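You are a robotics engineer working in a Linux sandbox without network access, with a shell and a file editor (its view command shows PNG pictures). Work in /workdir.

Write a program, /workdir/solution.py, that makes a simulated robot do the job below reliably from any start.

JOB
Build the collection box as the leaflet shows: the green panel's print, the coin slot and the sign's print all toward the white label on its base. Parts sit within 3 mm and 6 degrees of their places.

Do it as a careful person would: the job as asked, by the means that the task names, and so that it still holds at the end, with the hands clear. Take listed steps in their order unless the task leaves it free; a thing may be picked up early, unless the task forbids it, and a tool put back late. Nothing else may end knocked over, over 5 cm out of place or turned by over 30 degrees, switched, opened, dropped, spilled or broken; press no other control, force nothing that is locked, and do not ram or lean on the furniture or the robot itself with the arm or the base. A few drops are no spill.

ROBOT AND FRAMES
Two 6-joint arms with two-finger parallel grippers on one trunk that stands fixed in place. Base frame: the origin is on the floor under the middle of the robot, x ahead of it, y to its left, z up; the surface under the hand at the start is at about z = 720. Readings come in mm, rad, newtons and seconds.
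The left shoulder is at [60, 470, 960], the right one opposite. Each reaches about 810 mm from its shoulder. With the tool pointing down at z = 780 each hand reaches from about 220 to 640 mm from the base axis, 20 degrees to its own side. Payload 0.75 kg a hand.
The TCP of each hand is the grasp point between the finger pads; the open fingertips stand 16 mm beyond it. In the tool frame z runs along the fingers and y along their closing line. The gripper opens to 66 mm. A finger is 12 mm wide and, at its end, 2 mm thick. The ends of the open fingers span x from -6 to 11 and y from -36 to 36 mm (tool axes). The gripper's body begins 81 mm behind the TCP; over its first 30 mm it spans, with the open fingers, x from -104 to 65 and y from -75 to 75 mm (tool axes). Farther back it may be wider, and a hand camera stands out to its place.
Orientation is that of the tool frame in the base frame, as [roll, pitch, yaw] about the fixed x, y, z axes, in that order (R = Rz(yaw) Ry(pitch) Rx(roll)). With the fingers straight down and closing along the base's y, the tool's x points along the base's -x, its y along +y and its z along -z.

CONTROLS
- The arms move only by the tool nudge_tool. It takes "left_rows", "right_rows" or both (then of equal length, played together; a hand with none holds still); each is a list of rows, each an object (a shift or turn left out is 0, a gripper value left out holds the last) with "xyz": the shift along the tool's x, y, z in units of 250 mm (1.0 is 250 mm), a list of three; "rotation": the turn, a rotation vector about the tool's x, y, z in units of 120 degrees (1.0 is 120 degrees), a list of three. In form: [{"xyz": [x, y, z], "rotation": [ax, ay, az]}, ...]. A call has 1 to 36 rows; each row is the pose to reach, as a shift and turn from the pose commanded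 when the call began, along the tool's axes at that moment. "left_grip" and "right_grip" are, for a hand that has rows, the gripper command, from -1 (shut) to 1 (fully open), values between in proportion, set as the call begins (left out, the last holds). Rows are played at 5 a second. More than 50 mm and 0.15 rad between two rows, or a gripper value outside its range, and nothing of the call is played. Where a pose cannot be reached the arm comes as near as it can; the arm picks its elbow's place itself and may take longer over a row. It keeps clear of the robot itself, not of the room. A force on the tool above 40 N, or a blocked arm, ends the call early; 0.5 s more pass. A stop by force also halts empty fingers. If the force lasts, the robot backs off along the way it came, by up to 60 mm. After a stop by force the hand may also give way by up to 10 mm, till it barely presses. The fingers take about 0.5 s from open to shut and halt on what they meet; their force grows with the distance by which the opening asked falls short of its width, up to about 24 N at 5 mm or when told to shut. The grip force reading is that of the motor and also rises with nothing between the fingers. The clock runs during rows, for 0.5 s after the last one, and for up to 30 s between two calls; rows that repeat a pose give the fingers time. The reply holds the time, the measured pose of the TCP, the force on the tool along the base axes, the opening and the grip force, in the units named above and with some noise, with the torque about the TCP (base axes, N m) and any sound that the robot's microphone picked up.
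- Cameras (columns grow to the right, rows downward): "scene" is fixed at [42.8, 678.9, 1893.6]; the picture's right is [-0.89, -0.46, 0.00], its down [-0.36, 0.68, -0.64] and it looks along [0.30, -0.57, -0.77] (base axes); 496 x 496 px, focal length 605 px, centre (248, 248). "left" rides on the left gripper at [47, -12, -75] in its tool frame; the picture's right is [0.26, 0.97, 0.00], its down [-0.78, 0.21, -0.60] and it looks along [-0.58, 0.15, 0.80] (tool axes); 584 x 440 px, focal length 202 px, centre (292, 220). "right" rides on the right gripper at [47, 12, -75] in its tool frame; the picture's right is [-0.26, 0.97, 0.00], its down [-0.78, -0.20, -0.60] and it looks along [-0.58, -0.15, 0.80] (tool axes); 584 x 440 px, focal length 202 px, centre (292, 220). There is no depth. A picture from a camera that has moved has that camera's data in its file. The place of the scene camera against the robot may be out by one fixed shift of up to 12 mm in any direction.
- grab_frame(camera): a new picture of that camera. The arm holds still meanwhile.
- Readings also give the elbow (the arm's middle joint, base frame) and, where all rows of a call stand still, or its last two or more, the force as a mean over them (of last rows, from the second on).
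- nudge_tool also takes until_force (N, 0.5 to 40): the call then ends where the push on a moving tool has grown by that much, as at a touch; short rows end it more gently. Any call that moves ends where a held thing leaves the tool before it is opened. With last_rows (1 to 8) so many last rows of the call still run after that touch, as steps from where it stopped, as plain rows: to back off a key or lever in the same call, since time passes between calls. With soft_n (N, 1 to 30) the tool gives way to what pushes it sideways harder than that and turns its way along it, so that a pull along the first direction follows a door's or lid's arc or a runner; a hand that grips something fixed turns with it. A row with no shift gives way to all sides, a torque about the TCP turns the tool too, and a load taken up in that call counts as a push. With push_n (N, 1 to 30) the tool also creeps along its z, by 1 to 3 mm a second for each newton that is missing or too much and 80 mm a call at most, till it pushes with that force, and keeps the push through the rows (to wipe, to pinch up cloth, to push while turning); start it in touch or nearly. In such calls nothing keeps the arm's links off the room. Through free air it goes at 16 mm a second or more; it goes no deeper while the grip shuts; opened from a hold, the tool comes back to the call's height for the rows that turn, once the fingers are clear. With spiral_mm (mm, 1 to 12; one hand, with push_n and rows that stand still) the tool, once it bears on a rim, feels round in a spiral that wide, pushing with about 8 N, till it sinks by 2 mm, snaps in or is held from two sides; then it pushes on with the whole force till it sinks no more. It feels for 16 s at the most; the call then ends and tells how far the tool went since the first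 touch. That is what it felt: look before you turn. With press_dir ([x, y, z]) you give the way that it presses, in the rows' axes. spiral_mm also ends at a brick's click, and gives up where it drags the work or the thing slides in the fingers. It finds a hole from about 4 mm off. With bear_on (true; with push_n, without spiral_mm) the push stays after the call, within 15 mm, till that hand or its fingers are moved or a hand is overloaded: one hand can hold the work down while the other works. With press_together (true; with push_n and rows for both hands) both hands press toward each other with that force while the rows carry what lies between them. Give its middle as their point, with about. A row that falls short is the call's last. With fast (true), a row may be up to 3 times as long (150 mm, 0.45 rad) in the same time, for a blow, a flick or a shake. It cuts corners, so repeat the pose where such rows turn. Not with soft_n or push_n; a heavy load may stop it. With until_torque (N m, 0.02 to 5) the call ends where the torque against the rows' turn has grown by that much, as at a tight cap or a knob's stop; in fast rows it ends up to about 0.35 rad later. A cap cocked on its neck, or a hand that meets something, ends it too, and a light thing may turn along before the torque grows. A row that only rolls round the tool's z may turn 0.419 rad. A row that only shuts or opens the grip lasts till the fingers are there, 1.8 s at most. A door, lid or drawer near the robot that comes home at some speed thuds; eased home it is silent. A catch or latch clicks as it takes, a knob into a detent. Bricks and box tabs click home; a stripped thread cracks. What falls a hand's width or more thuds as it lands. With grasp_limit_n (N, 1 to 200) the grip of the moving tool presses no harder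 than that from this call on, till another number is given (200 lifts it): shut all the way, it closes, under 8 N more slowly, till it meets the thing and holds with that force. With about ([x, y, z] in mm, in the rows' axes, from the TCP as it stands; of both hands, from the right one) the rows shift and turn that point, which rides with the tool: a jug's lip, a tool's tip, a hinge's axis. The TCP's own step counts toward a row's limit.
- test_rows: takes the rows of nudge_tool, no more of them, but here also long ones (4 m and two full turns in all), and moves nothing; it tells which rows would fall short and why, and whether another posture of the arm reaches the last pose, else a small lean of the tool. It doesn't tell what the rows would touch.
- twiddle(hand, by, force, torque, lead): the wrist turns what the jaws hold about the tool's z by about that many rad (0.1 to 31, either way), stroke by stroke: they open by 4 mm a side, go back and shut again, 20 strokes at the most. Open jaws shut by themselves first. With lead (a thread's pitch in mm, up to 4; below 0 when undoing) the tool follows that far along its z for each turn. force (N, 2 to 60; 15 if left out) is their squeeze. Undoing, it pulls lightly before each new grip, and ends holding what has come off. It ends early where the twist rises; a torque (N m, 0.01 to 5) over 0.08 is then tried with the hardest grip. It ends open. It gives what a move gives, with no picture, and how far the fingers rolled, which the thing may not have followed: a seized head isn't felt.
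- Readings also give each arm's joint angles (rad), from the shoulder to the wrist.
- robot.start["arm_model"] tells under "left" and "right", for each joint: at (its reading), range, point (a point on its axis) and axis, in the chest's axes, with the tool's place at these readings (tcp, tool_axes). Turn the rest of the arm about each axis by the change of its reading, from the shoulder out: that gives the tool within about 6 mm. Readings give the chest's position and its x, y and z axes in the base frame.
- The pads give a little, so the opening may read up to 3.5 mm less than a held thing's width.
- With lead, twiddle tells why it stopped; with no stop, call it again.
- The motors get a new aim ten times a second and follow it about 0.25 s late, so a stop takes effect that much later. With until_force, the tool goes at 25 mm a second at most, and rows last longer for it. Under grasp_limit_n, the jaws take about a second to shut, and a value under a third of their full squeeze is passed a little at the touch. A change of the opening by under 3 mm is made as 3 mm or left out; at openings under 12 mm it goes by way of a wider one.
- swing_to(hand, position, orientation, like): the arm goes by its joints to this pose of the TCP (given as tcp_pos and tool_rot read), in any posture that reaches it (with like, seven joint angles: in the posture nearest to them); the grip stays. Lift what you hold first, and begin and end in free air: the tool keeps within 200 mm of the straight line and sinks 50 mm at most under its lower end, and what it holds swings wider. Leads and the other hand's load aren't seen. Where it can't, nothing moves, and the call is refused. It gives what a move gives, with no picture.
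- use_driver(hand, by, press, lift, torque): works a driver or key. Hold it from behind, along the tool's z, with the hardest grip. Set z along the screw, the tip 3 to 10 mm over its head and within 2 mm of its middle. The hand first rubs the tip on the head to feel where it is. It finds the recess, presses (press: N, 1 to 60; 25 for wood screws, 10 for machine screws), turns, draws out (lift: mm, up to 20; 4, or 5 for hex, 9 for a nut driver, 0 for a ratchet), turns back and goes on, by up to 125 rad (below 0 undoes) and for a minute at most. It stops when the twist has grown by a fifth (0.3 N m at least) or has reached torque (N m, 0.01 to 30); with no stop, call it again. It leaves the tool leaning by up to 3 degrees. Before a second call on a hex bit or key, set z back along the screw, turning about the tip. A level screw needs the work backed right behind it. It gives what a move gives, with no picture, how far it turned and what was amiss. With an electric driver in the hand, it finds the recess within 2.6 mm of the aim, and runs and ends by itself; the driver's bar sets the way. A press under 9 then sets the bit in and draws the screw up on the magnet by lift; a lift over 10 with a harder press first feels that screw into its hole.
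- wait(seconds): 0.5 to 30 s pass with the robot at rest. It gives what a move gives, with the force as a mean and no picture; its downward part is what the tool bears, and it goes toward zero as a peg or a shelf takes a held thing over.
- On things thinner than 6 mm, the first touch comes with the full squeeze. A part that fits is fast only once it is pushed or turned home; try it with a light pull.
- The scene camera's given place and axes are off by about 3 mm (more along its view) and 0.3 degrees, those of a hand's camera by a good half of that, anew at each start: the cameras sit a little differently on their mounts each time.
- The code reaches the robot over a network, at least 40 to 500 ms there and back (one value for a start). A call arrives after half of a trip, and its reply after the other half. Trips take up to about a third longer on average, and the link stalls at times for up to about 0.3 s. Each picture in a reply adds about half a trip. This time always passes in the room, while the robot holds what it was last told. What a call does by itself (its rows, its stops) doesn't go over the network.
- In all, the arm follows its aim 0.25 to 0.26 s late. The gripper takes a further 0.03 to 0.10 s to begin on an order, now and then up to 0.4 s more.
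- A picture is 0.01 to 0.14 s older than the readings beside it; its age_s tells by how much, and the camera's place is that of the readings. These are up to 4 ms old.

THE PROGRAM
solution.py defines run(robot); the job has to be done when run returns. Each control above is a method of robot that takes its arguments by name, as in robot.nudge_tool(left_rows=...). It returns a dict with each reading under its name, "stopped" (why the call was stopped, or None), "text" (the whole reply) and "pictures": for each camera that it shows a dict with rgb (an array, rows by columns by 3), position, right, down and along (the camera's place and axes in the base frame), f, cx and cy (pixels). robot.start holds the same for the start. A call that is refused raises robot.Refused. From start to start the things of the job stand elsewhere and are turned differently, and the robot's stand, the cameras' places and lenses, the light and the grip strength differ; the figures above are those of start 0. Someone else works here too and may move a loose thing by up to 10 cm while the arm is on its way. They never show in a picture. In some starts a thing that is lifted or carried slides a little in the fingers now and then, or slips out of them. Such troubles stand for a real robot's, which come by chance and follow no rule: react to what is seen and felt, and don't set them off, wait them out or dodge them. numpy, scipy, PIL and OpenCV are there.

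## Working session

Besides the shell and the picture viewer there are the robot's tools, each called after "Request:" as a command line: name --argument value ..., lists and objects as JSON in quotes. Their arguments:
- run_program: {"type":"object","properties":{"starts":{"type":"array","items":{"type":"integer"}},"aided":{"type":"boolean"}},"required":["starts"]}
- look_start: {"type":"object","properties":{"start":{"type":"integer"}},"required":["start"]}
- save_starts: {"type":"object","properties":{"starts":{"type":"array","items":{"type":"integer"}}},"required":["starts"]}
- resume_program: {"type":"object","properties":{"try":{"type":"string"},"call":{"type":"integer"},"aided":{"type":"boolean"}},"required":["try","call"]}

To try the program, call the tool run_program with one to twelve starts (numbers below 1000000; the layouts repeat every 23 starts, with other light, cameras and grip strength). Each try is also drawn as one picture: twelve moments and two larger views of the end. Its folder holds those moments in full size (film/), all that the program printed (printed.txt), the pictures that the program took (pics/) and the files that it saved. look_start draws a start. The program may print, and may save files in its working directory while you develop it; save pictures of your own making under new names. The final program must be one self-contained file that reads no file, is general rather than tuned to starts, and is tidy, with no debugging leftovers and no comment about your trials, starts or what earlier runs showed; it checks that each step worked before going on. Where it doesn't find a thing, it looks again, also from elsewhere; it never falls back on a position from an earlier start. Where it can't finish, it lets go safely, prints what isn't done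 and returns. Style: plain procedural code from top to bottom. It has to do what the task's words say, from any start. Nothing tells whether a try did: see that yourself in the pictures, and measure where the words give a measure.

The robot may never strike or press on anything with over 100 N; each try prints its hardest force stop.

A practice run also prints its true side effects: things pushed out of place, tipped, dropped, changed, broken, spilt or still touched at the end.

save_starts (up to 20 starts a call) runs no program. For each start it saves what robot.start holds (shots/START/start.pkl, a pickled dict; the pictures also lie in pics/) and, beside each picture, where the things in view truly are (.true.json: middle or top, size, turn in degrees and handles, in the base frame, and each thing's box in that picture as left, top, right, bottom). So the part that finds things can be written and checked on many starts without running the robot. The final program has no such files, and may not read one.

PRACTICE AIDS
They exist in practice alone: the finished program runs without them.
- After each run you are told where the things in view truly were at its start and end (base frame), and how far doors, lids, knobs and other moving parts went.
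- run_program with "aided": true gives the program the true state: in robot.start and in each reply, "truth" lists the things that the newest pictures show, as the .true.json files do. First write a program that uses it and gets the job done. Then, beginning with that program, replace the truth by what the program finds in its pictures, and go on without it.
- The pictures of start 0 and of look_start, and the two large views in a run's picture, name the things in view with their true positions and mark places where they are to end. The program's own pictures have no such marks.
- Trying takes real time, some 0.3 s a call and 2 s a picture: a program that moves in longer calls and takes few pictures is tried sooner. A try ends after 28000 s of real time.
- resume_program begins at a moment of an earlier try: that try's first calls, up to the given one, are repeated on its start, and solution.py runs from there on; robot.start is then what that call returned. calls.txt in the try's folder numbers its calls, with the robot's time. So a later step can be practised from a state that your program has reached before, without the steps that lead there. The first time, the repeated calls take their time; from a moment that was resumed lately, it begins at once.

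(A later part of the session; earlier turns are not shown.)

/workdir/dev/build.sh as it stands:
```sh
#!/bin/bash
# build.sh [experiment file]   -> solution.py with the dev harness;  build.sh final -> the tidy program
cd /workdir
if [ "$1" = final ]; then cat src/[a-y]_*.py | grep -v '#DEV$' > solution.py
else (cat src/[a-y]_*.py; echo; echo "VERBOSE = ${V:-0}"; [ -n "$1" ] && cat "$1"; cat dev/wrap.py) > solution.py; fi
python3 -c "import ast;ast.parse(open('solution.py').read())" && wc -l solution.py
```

```bash
cd /workdir && cat src/b_vision.py; cat dev/wrap.py; cat dev/sm.py; ls runs | tail -30; df -h /workdir | tail -1
```

```text
# ---------------------------------------------------------------- seeing

# Colours against the table's: brightness, warmth and greenness, as logarithms.
COLOURS = {"table": ((-0.1, 0, 0), (0.3, 0.12, 0.08)),
           "wood": ((-0.8, 0.9, 0.03), (0.35, 0.25, 0.1)),
           "post": ((-0.35, 0.65, 0.08), (0.3, 0.22, 0.1)),
           "dark": ((-1.45, 0.55, 0), (0.4, 0.3, 0.1)),
           "shade": ((-1.8, 0.9, 0), (0.55, 0.4, 0.12)),
           "hole": ((-2.8, 0.9, 0), (0.65, 0.9, 0.5)),
           "green": ((-2.0, -0.1, 0.95), (0.5, 0.4, 0.25)),
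           "yellow": ((-0.85, 1.75, 0.55), (0.5, 0.5, 0.2))}


def snap(hand):
    picture = world["robot"].grab_frame(camera=hand)["pictures"][hand]
    view = dict(hand=hand, camera=hand + " camera", f=picture["f"], centre=np.array([picture["cx"], picture["cy"]]) - 0.5,
                image=cv2.GaussianBlur(picture["rgb"].astype(np.float32), (0, 0), 0.6))
    if hand not in world["white"]:
        points = spots(range(280, 640, 10), range(-500, 450, 10), TABLE)
        colours = pixels_at(view, project(view, points[in_view(view, points, [])]))
        colours = colours[colours.sum(1) > np.percentile(colours.sum(1), 50)]
        world["white"][hand] = np.median(colours, axis=0)
    view["image"] *= 200 / world["white"][hand]
    return view


def project(view, points):
    local = apply(inv(where(view["camera"])), points)
    return local[..., :2] / np.maximum(local[..., 2:], 1e-3) * view["f"] + view["centre"]


def pixels_at(view, pixels):
    grid = pixels.reshape(len(pixels), -1, 2).astype(np.float32)
    colours = cv2.remap(view["image"], grid[..., 0], grid[..., 1], cv2.INTER_CUBIC, borderMode=cv2.BORDER_REPLICATE)
    return colours.reshape(*pixels.shape[:-1], 3)


def likeness(colours, kind):
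    """From 0 to 1, how much the colours look like this material."""
    red, green, blue = np.moveaxis(np.log((np.maximum(colours, 0) + 6) / 206), -1, 0)
    tone = np.stack([(red + green + blue) / 3, red - blue, green - (red + blue) / 2], axis=-1)
    return 1 / (1 + (norm((tone - COLOURS[kind][0]) / COLOURS[kind][1]) / 2) ** 6)


def depth_to(eye, points, pose, solids):
    """At what share of the way to each point the line of sight first meets one of the solids."""
    back = inv(pose)
    origin, depth = apply(back, eye), np.full(len(points), np.inf)
    rays = apply(back, points) - origin
    for planes in solids:
        rates = rays @ planes[:, :3].T + 1e-9
        meets = -(planes[:, :3] @ origin + planes[:, 3]) / rates
        enter, leave = np.where(rates < 0, meets, 0).max(1), np.where(rates > 0, meets, np.inf).min(1)
        depth = np.where(enter < leave, np.minimum(depth, enter), depth)
    return depth


def in_view(view, points, things, slack=0):
    """Which points lie in the picture, and at most slack mm behind a gripper or one of the things."""
    camera, pixels = where(view["camera"]), project(view, points)
    seen = ((pixels > 4) & (pixels < 2 * view["centre"] - 4)).all(1) & (apply(inv(camera), points)[:, 2] > 20)
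    screens = [(where(name), SHAPES[name]["solids"]) for name in things]
    for hand in HANDS:
        screens += hand_solids(where(hand), gap(hand))[:2 if hand == view["hand"] else 3]
    for pose, solids in screens:
        seen[seen] = depth_to(camera[:3, 3], points[seen], pose, solids) > 1 - slack / norm(points[seen] - camera[:3, 3])
    return seen


def known_things():
    return [name for name in SHAPES if where(name)[2, 3] > 0]


def riders(name):
    return [other for other in SHAPES if world["parent"][other] == name]


def colour_spots(name):
    """Where which colour shows on the thing, and on which of the parts that stand in it and fill its holes."""
    own = [(kind, points, None) for kind, points in SHAPES[name]["colours"] if kind != "hole" or not riders(name)]
    return own + [(kind, apply(world["pose"][part], points), part) for part in riders(name) for kind, points in SHAPES[part]["colours"]]


def pixel_rates(view, name, points, directions):
    """How far each point of a thing moves in the picture, along its direction, with each error."""
    camera = where(view["camera"])
    local = apply(inv(camera), points)
    slope = np.c_[directions, -(directions * local[:, :2]).sum(1) / local[:, 2]] * view["f"] / local[:, 2:]
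    slope = slope @ camera[:3, :3].T
    return np.c_[slope, np.cross(points, slope)] @ (twists_of(name) - twists_of(view["camera"]))


def breadth(view, points):
    """How many pixels broad an edge shows at these points; close to the lens its rounding tells."""
    return np.hypot(1, 0.4 * view["f"] / norm(points - where(view["camera"])[:3, 3]))


def edge_samples(view, name):
    """Points along the thing's visible edges: pixels, normals, rates, the number on the same edge, and how broad it shows."""
    camera, pose = where(view["camera"]), where(name)
    edges = apply(pose, SHAPES[name]["edges"])
    counts = np.ceil(norm(edges[:, 1] - edges[:, 0]) * view["f"] / norm(edges.mean(1) - camera[:3, 3]) / 2).astype(int)
    index = np.repeat(np.arange(len(edges)), counts)
    along = (edges[:, 1] - edges[:, 0])[index]
    points = edges[index, 0] + along * np.concatenate([(np.arange(n) + 0.5) / n for n in counts])[:, None]
    pixels = project(view, points)
    tangents = project(view, points + along / counts[index, None]) - pixels
    stride = np.ceil(3.5 * breadth(view, points) / (norm(tangents) + 1e-6)).astype(int)
    keep = in_view(view, points, known_things()) & (np.arange(len(index)) % stride == 0) & (norm(tangents) > 0.3)
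    index, points, pixels, tangents = index[keep], points[keep], pixels[keep], tangents[keep]
    normals = tangents[:, ::-1] * (-1, 1) / norm(tangents)[:, None]
    # Of edges that run too close together to be told apart, only those on the outline are used.
    sight = [apply(camera, np.c_[(pixels + side * normals - view["centre"]) / view["f"], np.ones(len(pixels))]) for side in (-0.4, 0.4)]
    inner = np.isfinite([depth_to(camera[:3, 3], ends, pose, SHAPES[name]["solids"]) for ends in sight]).all(0)
    a, b = cKDTree(pixels).query_pairs(4, output_type="ndarray").T
    close = (index[a] != index[b]) & (abs((normals[a] * normals[b]).sum(1)) > 0.95)
    close &= abs(((pixels[a] - pixels[b]) * normals[a]).sum(1)) < 2.5
    keep = ~(inner & np.isin(np.arange(len(index)), np.r_[a[close], b[close]]))
    index, points, pixels, normals = index[keep], points[keep], pixels[keep], normals[keep]
    return pixels, normals, pixel_rates(view, name, points, normals), np.bincount(index, minlength=1)[index], breadth(view, points)


def edge_peaks(view, pixels, normals, reach):
    """The places and strengths (0 to 1) of the clearest changes of colour along each normal."""
    steps = np.arange(-reach - 1.5, reach + 1.6, 0.5)
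    line = pixels[:, None] + steps[:, None] * normals[:, None]
    profile = np.mean([pixels_at(view, line + k * normals[:, None, ::-1] * (-1, 1)) for k in (-1.5, 0, 1.5)], axis=0)
    change = norm(profile[:, 4:] - profile[:, :-4]) * np.sqrt(150 / (profile[:, 2:-2].mean(2).clip(0) + 30))
    before, here, after = change[:, :-2], change[:, 1:-1], change[:, 2:]
    places = steps[3:-3] + 0.25 * (before - after) / np.minimum(before - 2 * here + after, -1e-6)
    strengths = np.where((here >= before) & (here > after), here ** 2 / (here ** 2 + 28 ** 2), 0)
    best = np.argsort(-strengths, axis=1)[:, :3 + reach // 4]
    return np.take_along_axis(places, best, 1), np.take_along_axis(strengths, best, 1)


def align(rates, places, strengths, weights, starts, widths):
    """From each start, draws the model's edges onto the peaks; gives the best end and its matches."""
    size = rates.shape[1]
    for width in widths:
        fits = strengths * np.exp(-0.5 * np.square((places - (starts @ rates.T)[..., None]) / width))
        match, target = fits.max(2), places[np.arange(len(places)), fits.argmax(2)]
        pull = (match * weights / max(1, width / 1.5) ** 2)[..., None] * rates
        information = rates.T @ pull + np.eye(size)
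        scores = 0.3 * match @ weights - 0.5 * np.square(starts).sum(1)
        starts = np.linalg.solve(information, (target[:, None] @ pull).transpose(0, 2, 1))[..., 0]
    best = scores.argmax()
    return starts[best], information[best], match[best]


def fit(views, names):
    """Updates the filter from the edges of these things; gives the share of each one's edges that matched."""
    values, vectors = np.linalg.eigh(world["cov"])
    root = vectors[:, values > 1e-9] * np.sqrt(values[values > 1e-9])
    state = np.zeros(root.shape[1])
    for limit, tries in ((36, 48), (8, 24), (4, 1)):
        samples = [(view, name, *edge_samples(view, name)) for view in views for name in names]
        samples = [sample for sample in samples if len(sample[2])]
        if sum(len(sample[2]) for sample in samples) < 10:
            return dict.fromkeys([*names, "all"], 0.0)
        rates, counts, broad = (np.concatenate([sample[k] for sample in samples]) for k in (4, 5, 6))
        reach = int(np.clip(3 * np.percentile(norm(rates @ root), 90) + 2, 4, limit))
        places, strengths = map(np.concatenate, zip(*[edge_peaks(sample[0], *sample[2:4], reach) for sample in samples]))
        rates, places = rates @ root / broad[:, None], places / broad[:, None]
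        sizes, modes = np.linalg.eigh(rates.T @ rates)
        modes = modes.T[sizes > min(0.0025, sizes[-1] / 2)]
        rates, now = rates @ modes.T, modes @ state
        scatter = chance.normal(size=(tries, len(now))) * np.linspace(0, 1.3, tries)[:, None]
        scatter *= np.minimum(1, reach / 2 / (abs(scatter @ rates.T * broad).max(1, keepdims=True) + 1e-6))
        widths = np.r_[np.geomspace(max(1, reach / 5 / broad.mean()), 0.8, 8), 0.8, 0.8]
        weights = 20 / (3 + counts)    # a long edge counts little more than a short one
        found, information, match = align(rates, places + (rates @ now)[:, None], strengths, weights, now + scatter, widths)
        correct(root @ (modes.T @ found - state))
        state = modes.T @ found
    root = root @ modes.T
    world["cov"] = world["cov"] - root @ (np.eye(len(found)) - np.linalg.inv(information)) @ root.T
    owners = np.concatenate([[sample[1]] * len(sample[2]) for sample in samples])
    parts = {"all": weights, **{name: weights * (owners == name) for name in names}}
    return {name: part @ (match > 0.25) / (part.sum() + 10) for name, part in parts.items()}


def search(view, name, middle, reach):
    """The level poses near a place at which the thing's colours suit the picture best, best first."""
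    cell, margin = 4, 40
    size = int(2 * reach / cell)
    axis = (np.arange(size + 2 * margin) - size / 2 - margin) * cell
    groups = []
    for kind, points, _ in colour_spots(name):
        plane = spots(middle[0] + axis, middle[1] + axis, TABLE + points[0, 2])
        suits = likeness(pixels_at(view, project(view, plane).reshape(len(axis), -1, 2)), kind)
        suits[~in_view(view, plane, []).reshape(suits.shape)] = 0.2
        groups.append((cv2.blur(suits, (2, 2)).astype(np.float32), points))
    yaws = np.arange(-180, 180, 4)
    scores = np.zeros((len(yaws), size, size), np.float32)
    for score, yaw in zip(scores, yaws):
        for suits, points in groups:
            cells = np.round(apply(level(0, 0, 0, yaw), points)[:, :2] / cell + 0.5).astype(int) + margin
            score += np.log(0.1 + sum(suits[i:i + size, j:j + size] for i, j in cells) / len(cells)) / len(groups)
    poses = []
    for _ in range(8):
        k, i, j = np.unravel_index(scores.argmax(), scores.shape)
        poses.append((np.exp(scores[k, i, j]), level(middle[0] + axis[i + margin], middle[1] + axis[j + margin], TABLE, yaws[k])))
        scores[np.arange(k - 6, k + 7) % len(yaws), max(0, i - 6):i + 7, max(0, j - 6):j + 7] = -9
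    return poses


def place_seen(view, name, pose):
    """Starts a thing afresh on the table, known only by where it shows in the picture."""
    assume(name, None, pose, [60, 60, 0.2, 0.05, 0.05, 3])
    rates = pixel_rates(view, name, apply(pose, [(0, 0, 20)] * 2), np.eye(2))
    gain = world["cov"] @ rates.T
    world["cov"] = world["cov"] - gain @ np.linalg.solve(rates @ gain + 16 * np.eye(2), gain.T)


def agreement(view, name):
    """How well the thing's colours show where it is thought to be, and how much of it is in view."""
    shares, cover = [], 1.0
    for kind, points, part in colour_spots(name):
        points = apply(where(name), points)
        cover = min(cover, in_view(view, points, []).mean())
        seen = in_view(view, points, [other for other in known_things() if other != part], 6)
        if seen.sum() > 1:
            shares.append(0.05 + 0.95 * likeness(pixels_at(view, project(view, points[seen])), kind).mean())
    return np.prod(shares) ** (1 / len(shares)) if shares else 0.0, cover


def detect(view, name, middle, reach, need):
    """Tries the likeliest poses of a thing in the picture, and keeps the best if it is as good as needed."""
    memory, tried = remember(), []
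    for suits, pose in search(view, name, middle, reach):
        place_seen(view, name, pose)
        share = fit([view], [name, *riders(name)])["all"]
        colours, cover = agreement(view, name)
        tried.append((colours * share * min(1, 0.4 + cover), cover, remember()))
        restore(memory)
    quality, cover, state = max(tried, key=lambda entry: entry[0])
    if quality > need and cover > 0.45:
        restore(state)
        return True
    return False


def confirm(view, name, *others):
    """Fits a thing where it is thought to be; undoes that if the picture does not bear it out.

    After a poor fit the arm's errors are doubted, since edges may have locked on to their neighbours.
    """
    memory, tried = remember(), []
    for doubt in (0, 0.7, 2):
        loosen(view["hand"], doubt * np.ones(6))
        share = fit([view], [name, *others])["all"]
        tried.append((share - 0.02 * doubt, remember()))
        restore(memory)
        if share > 0.88:
            break
    share = keep_best(tried)
    if share > 0.68 or share > 0.58 and agreement(view, name)[0] > 0.75:
        return True
    restore(memory)
    return False


# ======================= development harness (not part of the final program)
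import pickle, time, traceback
np.set_printoptions(precision=2, suppress=True, linewidth=220)
LOG = []; CALLS = [0]; TR = []
def state():
    s = {k: (v.copy() if hasattr(v, 'copy') else v) for k, v in world.items() if k not in ('robot', 'reply')}
    s['cov'] = s['cov'].astype(np.float32)
    s['reply'] = {k: v for k, v in world['reply'].items() if k not in ('pictures', 'text', 'arm_model', 'truth')}
    return s
def note(*a):
    TR.append('%3d %5.0f ' % (CALLS[0], world['reply']['clock']) + ' '.join(('%.2f' % x if isinstance(x, float) else str(x)) for x in a))
def six(T): return np.r_[T[:3, 3], turn_of(T)]
def corners(name, lead):
    k = kind_of(name); c = np.r_[lead * k['half'], 0]; P = inv(home(name)) @ where(name)
    a = (apply(P, c) - c) * np.r_[-lead, 1] - (0, 0, k['depth']); c2 = c * (-1, 1, 1); b = (apply(P, c2) - c2) * np.r_[-lead, 1] - (0, 0, k['depth'])
    return 'A%s B%s turn%s base%s' % (a.round(1), b.round(1), turn_of(P).round(1), six(where('base'))[[0, 1, 5]].round(1))
class Proxy:
    def __init__(s, r): s.r = r; s.start = r.start; s.Refused = r.Refused
    def __getattr__(s, n):
        f = getattr(s.r, n)
        def g(**k):
            r = f(**k); CALLS[0] += 1
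            if n == 'grab_frame':
                p = r['pictures'][k['camera']]
                LOG.append(dict(call=CALLS[0], hand=k['camera'], before=state(), pic={a: b for a, b in p.items() if a != 'rgb'}, truth=r.get('truth'), fits=[]))
            else:
                snd = [l for l in r['text'].split('\n') if any(w in l.lower() for w in ('sound', 'hear', 'click', 'thud'))]
                if r.get('stopped') or snd: note('REPLY', n, r.get('stopped'), snd)
            return r
        return g
_fit, _move, _detect, _run = fit, move, detect, run
QUIET = [0]
def fit(views, names, *a):
    view = views[0]; b = {n: inv(where(view['camera'])) @ where(n) for n in names}
    r = _fit(views, names, *a)
    if not QUIET[0]:
        note('fit', ''.join(v['hand'][0] for v in views), '%.2f' % r['all'], ' '.join('%s=%.2f(%.1f)' % (n.replace('post ', 'p'), r[n], norm(apply(inv(where(view['camera'])) @ where(n), (0, 0, 20)) - apply(b[n], (0, 0, 20)))) for n in names))
        for e in LOG[-len(views):]: e['fits'].append(list(names)); e['fitted'] = state()
    return r
def detect(view, name, *a):
    QUIET[0] += 1; r = _detect(view, name, *a); QUIET[0] -= 1
    note('detect', name, r, six(where(name)) if r else ''); return r
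_agreement = agreement
def agreement(view, name):
    r = _agreement(view, name)
    if not QUIET[0]: TR[-1] += ' col %.2f/%.1f' % r
    return r
MOVES = []
def move(hand, poses, *a, **k):
    q0 = read_joints(hand); r = _move(hand, poses, *a, **k)
    m = where(hand) @ inv(poses[-1]); e = np.r_[where(hand)[:3, 3] - poses[-1][:3, 3], turn_of(m)]
    MOVES.append((CALLS[0], hand, q0, read_joints(hand), world['goal'][hand], world['aim'][hand], e, k.get('touching', False)))
    if VERBOSE: note('  move', hand[0], e.round(1), np.round(world['reply'][hand + '_wrist_force']))
    return r
_measure_held = measure_held
def measure_held(views, name, others):
    b = world['pose'][name]; r = _measure_held(views, name, others)
    for e in LOG[-len(views):]: e['fitted'] = state()
    d = world['pose'][name] @ inv(b); s = apply(d, PINCH) - PINCH
    if norm(s) > 2.5 or norm(turn_of(d)) > 5: note('!slid %.0f/%.0f' % (norm(s), norm(turn_of(d))), s, turn_of(d))
    return r
def checkpoint(tag):
    pickle.dump(state(), open('ck_%s.pkl' % tag, 'wb')); note('CHECKPOINT', tag, 'call', CALLS[0])
def resume(robot, run, call):
    e = [e for e in pickle.load(open('/workdir/runs/%s/log.pkl' % run, 'rb'))[0] if e['call'] == call][0]
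    world.clear(); world.update(e.get('fitted', e['before'])); world['cov'] = world['cov'].astype(float); world['robot'] = robot; CALLS[0] = call
def run(robot):
    t0 = time.process_time()
    try:
        _run(Proxy(robot))
    except Exception:
        TR.append(traceback.format_exc()); print(traceback.format_exc()[-600:])
    finally:
        note('END cpu', time.process_time() - t0, {h: (world['offset'][h] / DEG).round(1) for h in HANDS})
        pickle.dump((LOG, MOVES, state()), open('log.pkl', 'wb')); open('trace.txt', 'w').write('\n'.join(TR) + '\n')
# short summary of runs: sm.py 016
import sys,glob,re
for f in sorted(glob.glob('/workdir/runs/%s*/trace.txt'%sys.argv[1]),key=lambda f:int(f.split('start')[1].split('/')[0])):
    out=[];cur=''
    for l in open(f):
        w=l.split()
        if len(w)<3: continue
        t=' '.join(w[2:])
        if ' grip ' in t: out.append('| %s@%s'%(t.split(' grip')[0].replace('post ','p').replace(' panel','').replace(' pane',''),w[0]))
        elif t.startswith('hover'): out.append('h')
        elif t.startswith('stroke'): out[-1]+='.'
        elif t.startswith('detect') and 'False' in t: out.append('NO-'+t.split(' False')[0][7:].replace(' ','')+'@'+w[0])
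        elif t.startswith('detect') and int(w[0])>12: out.append('refound-'+t.split(' True')[0][7:].replace(' ','')+'@'+w[0])
        elif t.startswith('drag'): out.append('drag-'+w[3][0])
        elif t.startswith('gap') and not any(abs(float(w[3])-g)<.6 for g in (13.7,19.2,1.9,21.8,3)): out.append('GAP%s@%s'%(w[3],w[0]))
        elif t.startswith('print'): out.append('pr'+w[-2])
        elif t.startswith('REPLY'): out.append('{%s %s}'%(w[0],t[17:90]))
        elif t.startswith('!'): out.append('%s@%s'%(t[:14].split('[')[0].strip(),w[0]))
        elif 'Error' in l: out.append(l[:100])
        elif t.startswith('END'): out.append('END@%s'%w[0])
    print(f.split('/')[-2],' '.join(out))
019_start212
019_start213
019_start215
020_start208
021_start210
022_start104
022_start204
022_start205
022_start217
022_start220
022_start221
022_start222
022_start233
022_start235
022_start236
023_start233
024_start200
025_start235
026_start104
026_start221
026_start233
026_start237
026_start238
026_start239
026_start240
026_start241
026_start242
026_start244
027_start221
028_start221
/dev/vda        252G  3.9G   78G   5% /
```

```bash
cd /workdir && dev/build.sh && cp -r src dev/src_ctx7
```

```text
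1328 solution.py
```

Request:
run_program --starts '[221,242,246,247,248,249,251,253,255,257]' --aided true

```text
start 221: the program ran to its end; ended at 1195 s after 681 calls; force stops 0; side effects: none; picture: runs/029_start221/film.png
truly, at the start (base frame, mm): collection box base middle [511.0, -56.0, 732.0], turned -75.0 degrees; grooved post middle [351.0, -227.0, 784.0], turned 96.0 degrees; grooved post middle [357.0, -287.0, 784.0], turned -174.0 degrees; grooved post middle [363.0, -346.0, 784.0], turned 96.0 degrees; grooved post middle [369.0, -406.0, 784.0], turned 6.0 degrees; front panel middle [502.0, -301.0, 775.0], turned -80.0 degrees; side pane middle [523.0, -423.0, 775.0], turned -80.0 degrees; back panel middle [590.0, -285.0, 775.0], turned -80.0 degrees; side pane middle [608.0, -408.0, 775.0], turned -80.0 degrees; slotted lid middle [442.0, 145.0, 738.0], turned -109.0 degrees; egg-shaped sign middle [450.0, 310.0, 776.0], turned -68.0 degrees; post block middle [360.0, -317.0, 733.0], turned -84.0 degrees; panel block middle [555.0, -355.0, 730.0], turned -80.0 degrees; cross arm middle [540.0, -600.0, 771.0], turned 0.0 degrees; branch stand middle [540.0, -600.0, 759.0], turned -90.0 degrees; sign block middle [452.0, 311.0, 729.0], turned -68.0 degrees
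truly, at the end (base frame, mm): collection box base middle [361.0, -34.0, 732.0], turned -91.0 degrees; grooved post middle [312.0, -84.0, 787.0], turned 0.0 degrees; grooved post middle [409.0, -85.0, 786.0], turned 89.0 degrees; grooved post middle [313.0, 18.0, 787.0], turned -91.0 degrees; grooved post middle [411.0, 16.0, 786.0], turned 179.0 degrees; front panel middle [308.0, -28.0, 805.0], turned -92.0 degrees; side pane middle [363.0, 20.0, 793.0], turned -2.0 degrees; back panel middle [413.0, -34.0, 793.0], turned -91.0 degrees; side pane middle [360.0, -87.0, 793.0], turned 0.0 degrees; slotted lid middle [494.0, 145.0, 738.0], turned -92.0 degrees; egg-shaped sign middle [453.0, 311.0, 776.0], turned -68.0 degrees; post block middle [363.0, -315.0, 733.0], turned -84.0 degrees; sign block middle [452.0, 311.0, 729.0], turned -68.0 degrees; panel block middle [554.0, -355.0, 730.0], turned -80.0 degrees; cross arm middle [540.0, -600.0, 771.0], turned 0.0 degrees
Not done: lid, sign

start 242: the program ran to its end; ended at 785 s after 518 calls; force stops 0; side effects: none; picture: runs/029_start242/film.png
truly, at the start (base frame, mm): collection box base middle [534.0, -26.0, 732.0], turned -97.0 degrees; grooved post middle [435.0, -224.0, 784.0], turned 82.0 degrees; grooved post middle [427.0, -283.0, 784.0], turned 172.0 degrees; grooved post middle [419.0, -343.0, 784.0], turned 82.0 degrees; grooved post middle [411.0, -402.0, 784.0], turned -8.0 degrees; front panel middle [529.0, -244.0, 775.0], turned -84.0 degrees; side pane middle [541.0, -367.0, 775.0], turned -84.0 degrees; back panel middle [619.0, -235.0, 775.0], turned -84.0 degrees; side pane middle [626.0, -359.0, 775.0], turned -84.0 degrees; slotted lid middle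 [515.0, 164.0, 738.0], turned -105.0 degrees; egg-shaped sign middle [380.0, 334.0, 776.0], turned -84.0 degrees; post block middle [423.0, -313.0, 733.0], turned -98.0 degrees; cross arm middle [540.0, -550.0, 771.0], turned 0.0 degrees; panel block middle [578.0, -301.0, 730.0], turned -84.0 degrees; branch stand middle [540.0, -550.0, 759.0], turned -90.0 degrees; candelabrum stem middle [470.0, -635.0, 772.0], turned -90.0 degrees
truly, at the end (base frame, mm): collection box base middle [367.0, -39.0, 732.0], turned -92.0 degrees; grooved post middle [318.0, -86.0, 786.0], turned -2.0 degrees; grooved post middle [414.0, -89.0, 786.0], turned 89.0 degrees; front panel middle [317.0, -38.0, 793.0], turned -92.0 degrees; back panel middle [418.0, -40.0, 793.0], turned -92.0 degrees; side pane middle [365.0, -90.0, 793.0], turned -1.0 degrees; slotted lid middle [367.0, -39.0, 853.0], turned -92.0 degrees; egg-shaped sign middle [371.0, -39.0, 909.0], turned -91.0 degrees; post block middle [417.0, -314.0, 733.0], turned -100.0 degrees; sign block middle [384.0, 334.0, 729.0], turned -84.0 degrees; panel block middle [576.0, -302.0, 730.0], turned -85.0 degrees; cross arm middle [540.0, -550.0, 771.0], turned 0.0 degrees; branch stand middle [540.0, -550.0, 759.0], turned -90.0 degrees; candelabrum stem middle [470.0, -635.0, 772.0], turned -90.0 degrees
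The collection box is built.

start 246: the program ran to its end; ended at 800 s after 481 calls; force stops 0; side effects: none; picture: runs/029_start246/film.png
truly, at the start (base frame, mm): collection box base middle [519.0, -84.0, 732.0], turned -53.0 degrees; grooved post middle [417.0, -285.0, 784.0], turned 60.0 degrees; grooved post middle [387.0, -337.0, 784.0], turned 150.0 degrees; grooved post middle [357.0, -389.0, 784.0], turned 60.0 degrees; grooved post middle [328.0, -441.0, 784.0], turned -30.0 degrees; front panel middle [527.0, -277.0, 775.0], turned -95.0 degrees; side pane middle [516.0, -401.0, 775.0], turned -95.0 degrees; back panel middle [617.0, -285.0, 775.0], turned -95.0 degrees; side pane middle [602.0, -408.0, 775.0], turned -95.0 degrees; slotted lid middle [443.0, 130.0, 738.0], turned -60.0 degrees; egg-shaped sign middle [522.0, 294.0, 776.0], turned -116.0 degrees; post block middle [372.0, -363.0, 733.0], turned -120.0 degrees; panel block middle [565.0, -342.0, 730.0], turned -95.0 degrees; cross arm middle [540.0, -600.0, 771.0], turned 0.0 degrees; branch stand middle [540.0, -600.0, 759.0], turned -90.0 degrees; candelabrum stem middle [470.0, -685.0, 772.0], turned -90.0 degrees
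truly, at the end (base frame, mm): collection box base middle [366.0, -80.0, 732.0], turned -76.0 degrees; grooved post middle [332.0, -139.0, 786.0], turned 15.0 degrees; grooved post middle [308.0, -46.0, 786.0], turned -76.0 degrees; grooved post middle [425.0, -115.0, 786.0], turned 104.0 degrees; grooved post middle [401.0, -22.0, 786.0], turned -165.0 degrees; front panel middle [317.0, -93.0, 793.0], turned -76.0 degrees; side pane middle [353.0, -31.0, 793.0], turned 15.0 degrees; side pane middle [378.0, -129.0, 793.0], turned 15.0 degrees; slotted lid middle [365.0, -80.0, 854.0], turned -75.0 degrees; egg-shaped sign middle [369.0, -79.0, 909.0], turned -75.0 degrees; post block middle [372.0, -362.0, 733.0], turned -121.0 degrees; sign block middle [524.0, 293.0, 729.0], turned -116.0 degrees; panel block middle [561.0, -343.0, 730.0], turned -95.0 degrees; cross arm middle [540.0, -600.0, 771.0], turned 0.0 degrees
The collection box is built.

start 247: the program ran to its end; ended at 820 s after 527 calls; force stops 0; side effects: none; picture: runs/029_start247/film.png
truly, at the start (base frame, mm): collection box base middle [505.0, -19.0, 732.0], turned -67.0 degrees; grooved post middle [327.0, -205.0, 784.0], turned 114.0 degrees; grooved post middle [351.0, -260.0, 784.0], turned -156.0 degrees; grooved post middle [376.0, -315.0, 784.0], turned 114.0 degrees; grooved post middle [400.0, -370.0, 784.0], turned 24.0 degrees; front panel middle [502.0, -237.0, 775.0], turned -90.0 degrees; side pane middle [502.0, -361.0, 775.0], turned -90.0 degrees; back panel middle [592.0, -237.0, 775.0], turned -90.0 degrees; side pane middle [588.0, -361.0, 775.0], turned -90.0 degrees; slotted lid middle [450.0, 199.0, 738.0], turned -81.0 degrees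; egg-shaped sign middle [508.0, 389.0, 776.0], turned -71.0 degrees; post block middle [364.0, -288.0, 733.0], turned -66.0 degrees; panel block middle [545.0, -299.0, 730.0], turned -90.0 degrees; sign block middle [511.0, 390.0, 729.0], turned -71.0 degrees
truly, at the end (base frame, mm): collection box base middle [354.0, -43.0, 732.0], turned -90.0 degrees; grooved post middle [307.0, -91.0, 786.0], turned 0.0 degrees; grooved post middle [403.0, -90.0, 786.0], turned 90.0 degrees; front panel middle [303.0, -43.0, 793.0], turned -90.0 degrees; back panel middle [405.0, -42.0, 793.0], turned -90.0 degrees; side pane middle [354.0, -93.0, 793.0], turned 0.0 degrees; slotted lid middle [354.0, -42.0, 853.0], turned -90.0 degrees; egg-shaped sign middle [358.0, -42.0, 909.0], turned -90.0 degrees; post block middle [362.0, -288.0, 733.0], turned -65.0 degrees; panel block middle [540.0, -299.0, 730.0], turned -90.0 degrees; sign block middle [508.0, 389.0, 729.0], turned -71.0 degrees; cross arm middle [540.0, -550.0, 771.0], turned 0.0 degrees; branch stand middle [540.0, -550.0, 759.0], turned -90.0 degrees; candelabrum stem middle [470.0, -635.0, 772.0], turned -90.0 degrees
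The collection box is built.

start 248: the program ran to its end; ended at 826 s after 497 calls; force stops 0; side effects: none; picture: runs/029_start248/film.png
truly, at the start (base frame, mm): collection box base middle [508.0, -15.0, 732.0], turned -65.0 degrees; grooved post middle [429.0, -205.0, 784.0], turned 96.0 degrees; grooved post middle [435.0, -265.0, 784.0], turned -174.0 degrees; grooved post middle [442.0, -325.0, 784.0], turned 96.0 degrees; grooved post middle [448.0, -384.0, 784.0], turned 6.0 degrees; front panel middle [529.0, -256.0, 775.0], turned -90.0 degrees; side pane middle [529.0, -380.0, 775.0], turned -90.0 degrees; back panel middle [619.0, -256.0, 775.0], turned -90.0 degrees; side pane middle [615.0, -380.0, 775.0], turned -90.0 degrees; slotted lid middle [450.0, 189.0, 738.0], turned -85.0 degrees; egg-shaped sign middle [426.0, 360.0, 776.0], turned -94.0 degrees; post block middle [439.0, -295.0, 733.0], turned -84.0 degrees; cross arm middle [540.0, -550.0, 771.0], turned 0.0 degrees; panel block middle [572.0, -318.0, 730.0], turned -90.0 degrees; branch stand middle [540.0, -550.0, 759.0], turned -90.0 degrees; candelabrum stem middle [470.0, -635.0, 772.0], turned -90.0 degrees
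truly, at the end (base frame, mm): collection box base middle [352.0, -28.0, 732.0], turned -82.0 degrees; grooved post middle [311.0, -82.0, 786.0], turned 7.0 degrees; grooved post middle [406.0, -69.0, 786.0], turned 98.0 degrees; grooved post middle [298.0, 13.0, 786.0], turned -82.0 degrees; grooved post middle [394.0, 26.0, 786.0], turned -172.0 degrees; front panel middle [302.0, -35.0, 793.0], turned -82.0 degrees; side pane middle [345.0, 22.0, 793.0], turned 8.0 degrees; back panel middle [402.0, -22.0, 793.0], turned -82.0 degrees; side pane middle [358.0, -78.0, 793.0], turned 8.0 degrees; slotted lid middle [352.0, -29.0, 854.0], turned -82.0 degrees; egg-shaped sign middle [356.0, -29.0, 909.0], turned -82.0 degrees; post block middle [434.0, -299.0, 733.0], turned -84.0 degrees; sign block middle [427.0, 361.0, 729.0], turned -94.0 degrees; panel block middle [569.0, -319.0, 730.0], turned -91.0 degrees; cross arm middle [540.0, -550.0, 771.0], turned 0.0 degrees; branch stand middle [540.0, -550.0, 759.0], turned -90.0 degrees
The collection box is built.

start 249: the program ran to its end; ended at 1116 s after 619 calls; force stops 0; side effects: none; picture: runs/029_start249/film.png
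truly, at the start (base frame, mm): collection box base middle [458.0, -61.0, 732.0], turned -63.0 degrees; grooved post middle [399.0, -259.0, 784.0], turned 69.0 degrees; grooved post middle [377.0, -315.0, 784.0], turned 159.0 degrees; grooved post middle [355.0, -371.0, 784.0], turned 69.0 degrees; grooved post middle [333.0, -427.0, 784.0], turned -21.0 degrees; front panel middle [539.0, -272.0, 775.0], turned -101.0 degrees; side pane middle [517.0, -394.0, 775.0], turned -101.0 degrees; back panel middle [628.0, -288.0, 775.0], turned -101.0 degrees; side pane middle [601.0, -410.0, 775.0], turned -101.0 degrees; slotted lid middle [456.0, 149.0, 738.0], turned -90.0 degrees; egg-shaped sign middle [473.0, 306.0, 776.0], turned -61.0 degrees; post block middle [366.0, -343.0, 733.0], turned -111.0 degrees; panel block middle [570.0, -341.0, 730.0], turned -101.0 degrees; cross arm middle [540.0, -600.0, 771.0], turned 0.0 degrees; branch stand middle [540.0, -600.0, 759.0], turned -90.0 degrees; sign block middle [475.0, 307.0, 729.0], turned -61.0 degrees
truly, at the end (base frame, mm): collection box base middle [368.0, -43.0, 732.0], turned -87.0 degrees; grooved post middle [323.0, -93.0, 786.0], turned 3.0 degrees; grooved post middle [419.0, -88.0, 786.0], turned 93.0 degrees; grooved post middle [318.0, 3.0, 786.0], turned -87.0 degrees; grooved post middle [414.0, 8.0, 786.0], turned -177.0 degrees; front panel middle [317.0, -45.0, 793.0], turned -87.0 degrees; side pane middle [365.0, 8.0, 793.0], turned 3.0 degrees; back panel middle [419.0, -40.0, 793.0], turned -87.0 degrees; side pane middle [371.0, -93.0, 793.0], turned 3.0 degrees; slotted lid middle [368.0, -42.0, 854.0], turned -87.0 degrees; egg-shaped sign middle [372.0, -42.0, 909.0], turned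 -86.0 degrees; post block middle [366.0, -344.0, 733.0], turned -111.0 degrees; sign block middle [474.0, 307.0, 729.0], turned -61.0 degrees; panel block middle [565.0, -341.0, 730.0], turned -100.0 degrees; cross arm middle [540.0, -600.0, 771.0], turned 0.0 degrees
The collection box is built.

start 251: the program ran to its end; ended at 930 s after 555 calls; force stops 0; side effects: none; picture: runs/029_start251/film.png
truly, at the start (base frame, mm): collection box base middle [472.0, 7.0, 732.0], turned -121.0 degrees; grooved post middle [372.0, -216.0, 784.0], turned 93.0 degrees; grooved post middle [375.0, -276.0, 784.0], turned -177.0 degrees; grooved post middle [378.0, -336.0, 784.0], turned 93.0 degrees; grooved post middle [380.0, -396.0, 784.0], turned 3.0 degrees; front panel middle [499.0, -269.0, 775.0], turned -85.0 degrees; side pane middle [510.0, -393.0, 775.0], turned -85.0 degrees; back panel middle [589.0, -262.0, 775.0], turned -85.0 degrees; side pane middle [595.0, -386.0, 775.0], turned -85.0 degrees; slotted lid middle [476.0, 208.0, 738.0], turned -95.0 degrees; egg-shaped sign middle [451.0, 374.0, 776.0], turned -117.0 degrees; post block middle [376.0, -306.0, 733.0], turned -87.0 degrees; panel block middle [547.0, -328.0, 730.0], turned -85.0 degrees; cross arm middle [540.0, -550.0, 771.0], turned 0.0 degrees; branch stand middle [540.0, -550.0, 759.0], turned -90.0 degrees; candelabrum stem middle [470.0, -635.0, 772.0], turned -90.0 degrees
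truly, at the end (base frame, mm): collection box base middle [360.0, -25.0, 732.0], turned -97.0 degrees; grooved post middle [307.0, -66.0, 786.0], turned -8.0 degrees; grooved post middle [402.0, -78.0, 786.0], turned 83.0 degrees; grooved post middle [319.0, 29.0, 786.0], turned -97.0 degrees; grooved post middle [415.0, 16.0, 786.0], turned 173.0 degrees; front panel middle [311.0, -17.0, 793.0], turned -97.0 degrees; side pane middle [367.0, 26.0, 793.0], turned -8.0 degrees; back panel middle [411.0, -31.0, 793.0], turned -97.0 degrees; side pane middle [354.0, -75.0, 793.0], turned -7.0 degrees; slotted lid middle [360.0, -24.0, 854.0], turned -97.0 degrees; egg-shaped sign middle [363.0, -24.0, 909.0], turned -97.0 degrees; post block middle [371.0, -308.0, 733.0], turned -87.0 degrees; sign block middle [450.0, 374.0, 729.0], turned -118.0 degrees; panel block middle [544.0, -328.0, 730.0], turned -85.0 degrees; cross arm middle [540.0, -550.0, 771.0], turned 0.0 degrees; branch stand middle [540.0, -550.0, 759.0], turned -90.0 degrees
The collection box is built.

start 253: the program ran to its end; ended at 793 s after 457 calls; force stops 0; side effects: none; picture: runs/029_start253/film.png
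truly, at the start (base frame, mm): collection box base middle [518.0, -82.0, 732.0], turned -53.0 degrees; grooved post middle [325.0, -234.0, 784.0], turned 105.0 degrees; grooved post middle [340.0, -292.0, 784.0], turned -165.0 degrees; grooved post middle [356.0, -350.0, 784.0], turned 105.0 degrees; grooved post middle [371.0, -408.0, 784.0], turned 15.0 degrees; front panel middle [511.0, -339.0, 775.0], turned -82.0 degrees; side pane middle [529.0, -462.0, 775.0], turned -82.0 degrees; back panel middle [600.0, -326.0, 775.0], turned -82.0 degrees; side pane middle [614.0, -449.0, 775.0], turned -82.0 degrees; slotted lid middle [469.0, 123.0, 738.0], turned -92.0 degrees; egg-shaped sign middle [441.0, 325.0, 776.0], turned -54.0 degrees; post block middle [348.0, -321.0, 733.0], turned -75.0 degrees; panel block middle [562.0, -394.0, 730.0], turned -82.0 degrees; sign block middle [443.0, 326.0, 729.0], turned -54.0 degrees; cross arm middle [540.0, -600.0, 771.0], turned 0.0 degrees
truly, at the end (base frame, mm): collection box base middle [372.0, -60.0, 732.0], turned -71.0 degrees; grooved post middle [343.0, -121.0, 786.0], turned 19.0 degrees; grooved post middle [311.0, -31.0, 786.0], turned -71.0 degrees; grooved post middle [434.0, -90.0, 786.0], turned 109.0 degrees; grooved post middle [402.0, 1.0, 786.0], turned -161.0 degrees; front panel middle [325.0, -77.0, 793.0], turned -71.0 degrees; side pane middle [355.0, -13.0, 793.0], turned 20.0 degrees; side pane middle [389.0, -108.0, 793.0], turned 19.0 degrees; slotted lid middle [372.0, -60.0, 854.0], turned -71.0 degrees; egg-shaped sign middle [376.0, -58.0, 909.0], turned -71.0 degrees; post block middle [346.0, -323.0, 733.0], turned -75.0 degrees; sign block middle [443.0, 326.0, 729.0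], turned -54.0 degrees; panel block middle [560.0, -395.0, 730.0], turned -82.0 degrees; cross arm middle [540.0, -600.0, 771.0], turned 0.0 degrees
The collection box is built.

start 255: the program ran to its end; ended at 626 s after 423 calls; force stops 0; side effects: none; picture: runs/029_start255/film.png
truly, at the start (base frame, mm): collection box base middle [543.0, -3.0, 732.0], turned -102.0 degrees; grooved post middle [400.0, -229.0, 784.0], turned 93.0 degrees; grooved post middle [403.0, -289.0, 784.0], turned -177.0 degrees; grooved post middle [405.0, -349.0, 784.0], turned 93.0 degrees; grooved post middle [408.0, -409.0, 784.0], turned 3.0 degrees; front panel middle [497.0, -252.0, 775.0], turned -81.0 degrees; side pane middle [517.0, -374.0, 775.0], turned -81.0 degrees; back panel middle [586.0, -237.0, 775.0], turned -81.0 degrees; side pane middle [602.0, -360.0, 775.0], turned -81.0 degrees; slotted lid middle [507.0, 191.0, 738.0], turned -117.0 degrees; egg-shaped sign middle [454.0, 365.0, 776.0], turned -78.0 degrees; post block middle [404.0, -319.0, 733.0], turned -87.0 degrees; panel block middle [550.0, -306.0, 730.0], turned -81.0 degrees; sign block middle [456.0, 365.0, 729.0], turned -78.0 degrees
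truly, at the end (base frame, mm): collection box base middle [372.0, -29.0, 732.0], turned -90.0 degrees; grooved post middle [325.0, -77.0, 786.0], turned 0.0 degrees; grooved post middle [421.0, -76.0, 786.0], turned 90.0 degrees; grooved post middle [324.0, 19.0, 786.0], turned -90.0 degrees; grooved post middle [420.0, 20.0, 786.0], turned -180.0 degrees; front panel middle [492.0, -252.0, 775.0], turned -81.0 degrees; side pane middle [373.0, 22.0, 793.0], turned 0.0 degrees; back panel middle [423.0, -28.0, 793.0], turned -89.0 degrees; side pane middle [373.0, -79.0, 793.0], turned 1.0 degrees; slotted lid middle [507.0, 191.0, 738.0], turned -117.0 degrees; egg-shaped sign middle [454.0, 365.0, 776.0], turned -78.0 degrees; post block middle [402.0, -320.0, 733.0], turned -88.0 degrees; sign block middle [456.0, 365.0, 729.0], turned -78.0 degrees; panel block middle [548.0, -306.0, 730.0], turned -81.0 degrees; cross arm middle [540.0, -550.0, 771.0], turned 0.0 degrees; branch stand middle [540.0, -550.0, 759.0], turned -90.0 degrees
Not done: front panel, lid, sign

start 257: the program ran to its end; ended at 930 s after 548 calls; force stops 0; side effects: none; picture: runs/029_start257/film.png
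truly, at the start (base frame, mm): collection box base middle [520.0, -5.0, 732.0], turned -77.0 degrees; grooved post middle [386.0, -238.0, 784.0], turned 100.0 degrees; grooved post middle [397.0, -297.0, 784.0], turned -170.0 degrees; grooved post middle [408.0, -356.0, 784.0], turned 100.0 degrees; grooved post middle [418.0, -415.0, 784.0], turned 10.0 degrees; front panel middle [514.0, -283.0, 775.0], turned -91.0 degrees; side pane middle [513.0, -407.0, 775.0], turned -91.0 degrees; back panel middle [604.0, -284.0, 775.0], turned -91.0 degrees; side pane middle [598.0, -408.0, 775.0], turned -91.0 degrees; slotted lid middle [576.0, 192.0, 738.0], turned -93.0 degrees; egg-shaped sign middle [409.0, 363.0, 776.0], turned -59.0 degrees; post block middle [402.0, -327.0, 733.0], turned -80.0 degrees; panel block middle [556.0, -345.0, 730.0], turned -91.0 degrees; cross arm middle [540.0, -550.0, 771.0], turned 0.0 degrees; branch stand middle [540.0, -550.0, 759.0], turned -90.0 degrees; candelabrum stem middle [470.0, -635.0, 772.0], turned -90.0 degrees
truly, at the end (base frame, mm): collection box base middle [374.0, -43.0, 732.0], turned -89.0 degrees; grooved post middle [327.0, -92.0, 786.0], turned 0.0 degrees; grooved post middle [423.0, -91.0, 786.0], turned 91.0 degrees; grooved post middle [326.0, 5.0, 786.0], turned -90.0 degrees; grooved post middle [422.0, 5.0, 786.0], turned -179.0 degrees; front panel middle [324.0, -44.0, 793.0], turned -90.0 degrees; side pane middle [375.0, 7.0, 793.0], turned 1.0 degrees; back panel middle [425.0, -43.0, 793.0], turned -89.0 degrees; side pane middle [375.0, -94.0, 793.0], turned 1.0 degrees; slotted lid middle [375.0, -43.0, 854.0], turned -90.0 degrees; egg-shaped sign middle [378.0, -43.0, 909.0],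 turned -89.0 degrees; post block middle [400.0, -327.0, 733.0], turned -80.0 degrees; sign block middle [412.0, 364.0, 729.0], turned -59.0 degrees; panel block middle [553.0, -345.0, 730.0], turned -91.0 degrees; cross arm middle [540.0, -550.0, 771.0], turned 0.0 degrees; branch stand middle [540.0, -550.0, 759.0], turned -90.0 degrees
The collection box is built.
```

```bash
cd /workdir && python3 dev/sm.py 029 | cut -c1-1300
```

```text
029_start221 drag-r | p1@30 h.. | p2@73 h.. | p3@111 h.. | p4@152 h.. | back@190 h !slid 4/1@221.... | first@237 h.. h.... | second@304 h... !slid 8/2@337. pr0.83 | front@348 h.... !slid 4/10@388. | lid@397 h.. h.. h.. h.. h.. h.. h.. h.. h.. h.. h.. h.. !slid 5/2@639 h.. h.. {676 stopped in row 35 (left hand): the force on the tool changed by as much a} END@681
029_start242 NO-base@3 NO-base@5 NO-postblock@10 NO-panelblock@10 drag-r | p1@37 h.. | p2@80 h.. | p3@121 h.. | p4@164 h.. | back@203 h.... | first@249 h.... | second@297 h.... pr0.90 | front@343 h..... | lid@391 h.... pr0.24 | sign@435 h... !nothome@472 | sign@473 h... END@518
029_start246 NO-signblock@3 NO-panelblock@8 drag-r | p1@33 h.. | p2@73 h.. | p3@119 h.. | p4@162 h.. | back@200 h.... | first@247 h.... | second@287 h.... pr0.85 | front@335 h.... | lid@386 h.... pr0.22 | sign@435 h... END@481
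029_start247 NO-signblock@3 drag-r | p1@35 h.. | p2@80 h.. | p3@120 h.. | p4@161 h.. | back@196 h.... | first@244 h.... | second@284 h.. h.... pr0.88 | front@350 h.... | lid@397 h.... pr0.31 | sign@441 h... h... !slid 2/6@501 h... END@527
029_start248 NO-postblock@6 drag-r drag-r | p1@43 h.. | p2@85 h.. | p3@129 h.. | p4@169 h.. | back@204 h.... | first@256 h.... | second@298 h.... pr0.89 | front@342 h.... | lid@389 h.. h... pr0.24 | sign@453 !slid 8/6@470 h... END@497
029_start249 NO-panelblock@6 drag-r | p1@28 h.. | p2@72 h.. | p3@110 h.. | p4@153 h.. | back@191 h... h.... | first@258 h.... | second@301 h.... pr0.86 | front@349 h... !slid 3/5@386. | lid@395 h.... pr0.25 | sign@442 h... !nothome@479 | sign@480 h... !nothome@523 | sign@524 h.... !nothome@567 | sign@571 h... END@619
029_start251 NO-panelblock@6 drag-l | p1@35 h.. | p2@75 h.. | p3@117 h.. | p4@156 h.. | back@190 h.... | first@233 h.... | second@277 h.... pr0.87 | front@322 h... h.... | lid@384 h.. h.. h... pr0.24 | sign@469 h... !nothome@506 | sign@507 h... END@555
029_start253 drag-r drag-r | p1@36 h.. | p2@81 h.. | p3@121 h.. | p4@163 h.. | back@200 h.... | first@244 h.... | second@284 h.... pr0.92 | front@334 h.... | lid@375 h... pr0.23 | sign@416 h... END@457
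029_start255 NO-panelblock@6 drag-l | p1@35 !slid 14/0@52 h.. | p2@75 h.. | p3@118 h.. | p4@161 h.. | back@193 h.... | first@239 h.... | second@283 !slid 7/1@306 h.... pr0.84 | front@362 pr0.84 | front@384 pr0.83 | front@404 END@423
029_start257 drag-r | p1@32 h.. | p2@76 h.. | p3@119 h.. | p4@158 h.. | back@191 h.. h..... | first@262 h.... | second@308 h.... pr0.84 | front@355 pr0.84 | front@365 h... !slid 4/9@398 !unseen 1.80@398 !slid 1/6@401. | lid@410 h.... h.. h... pr0.25 | sign@506 h... END@548
```

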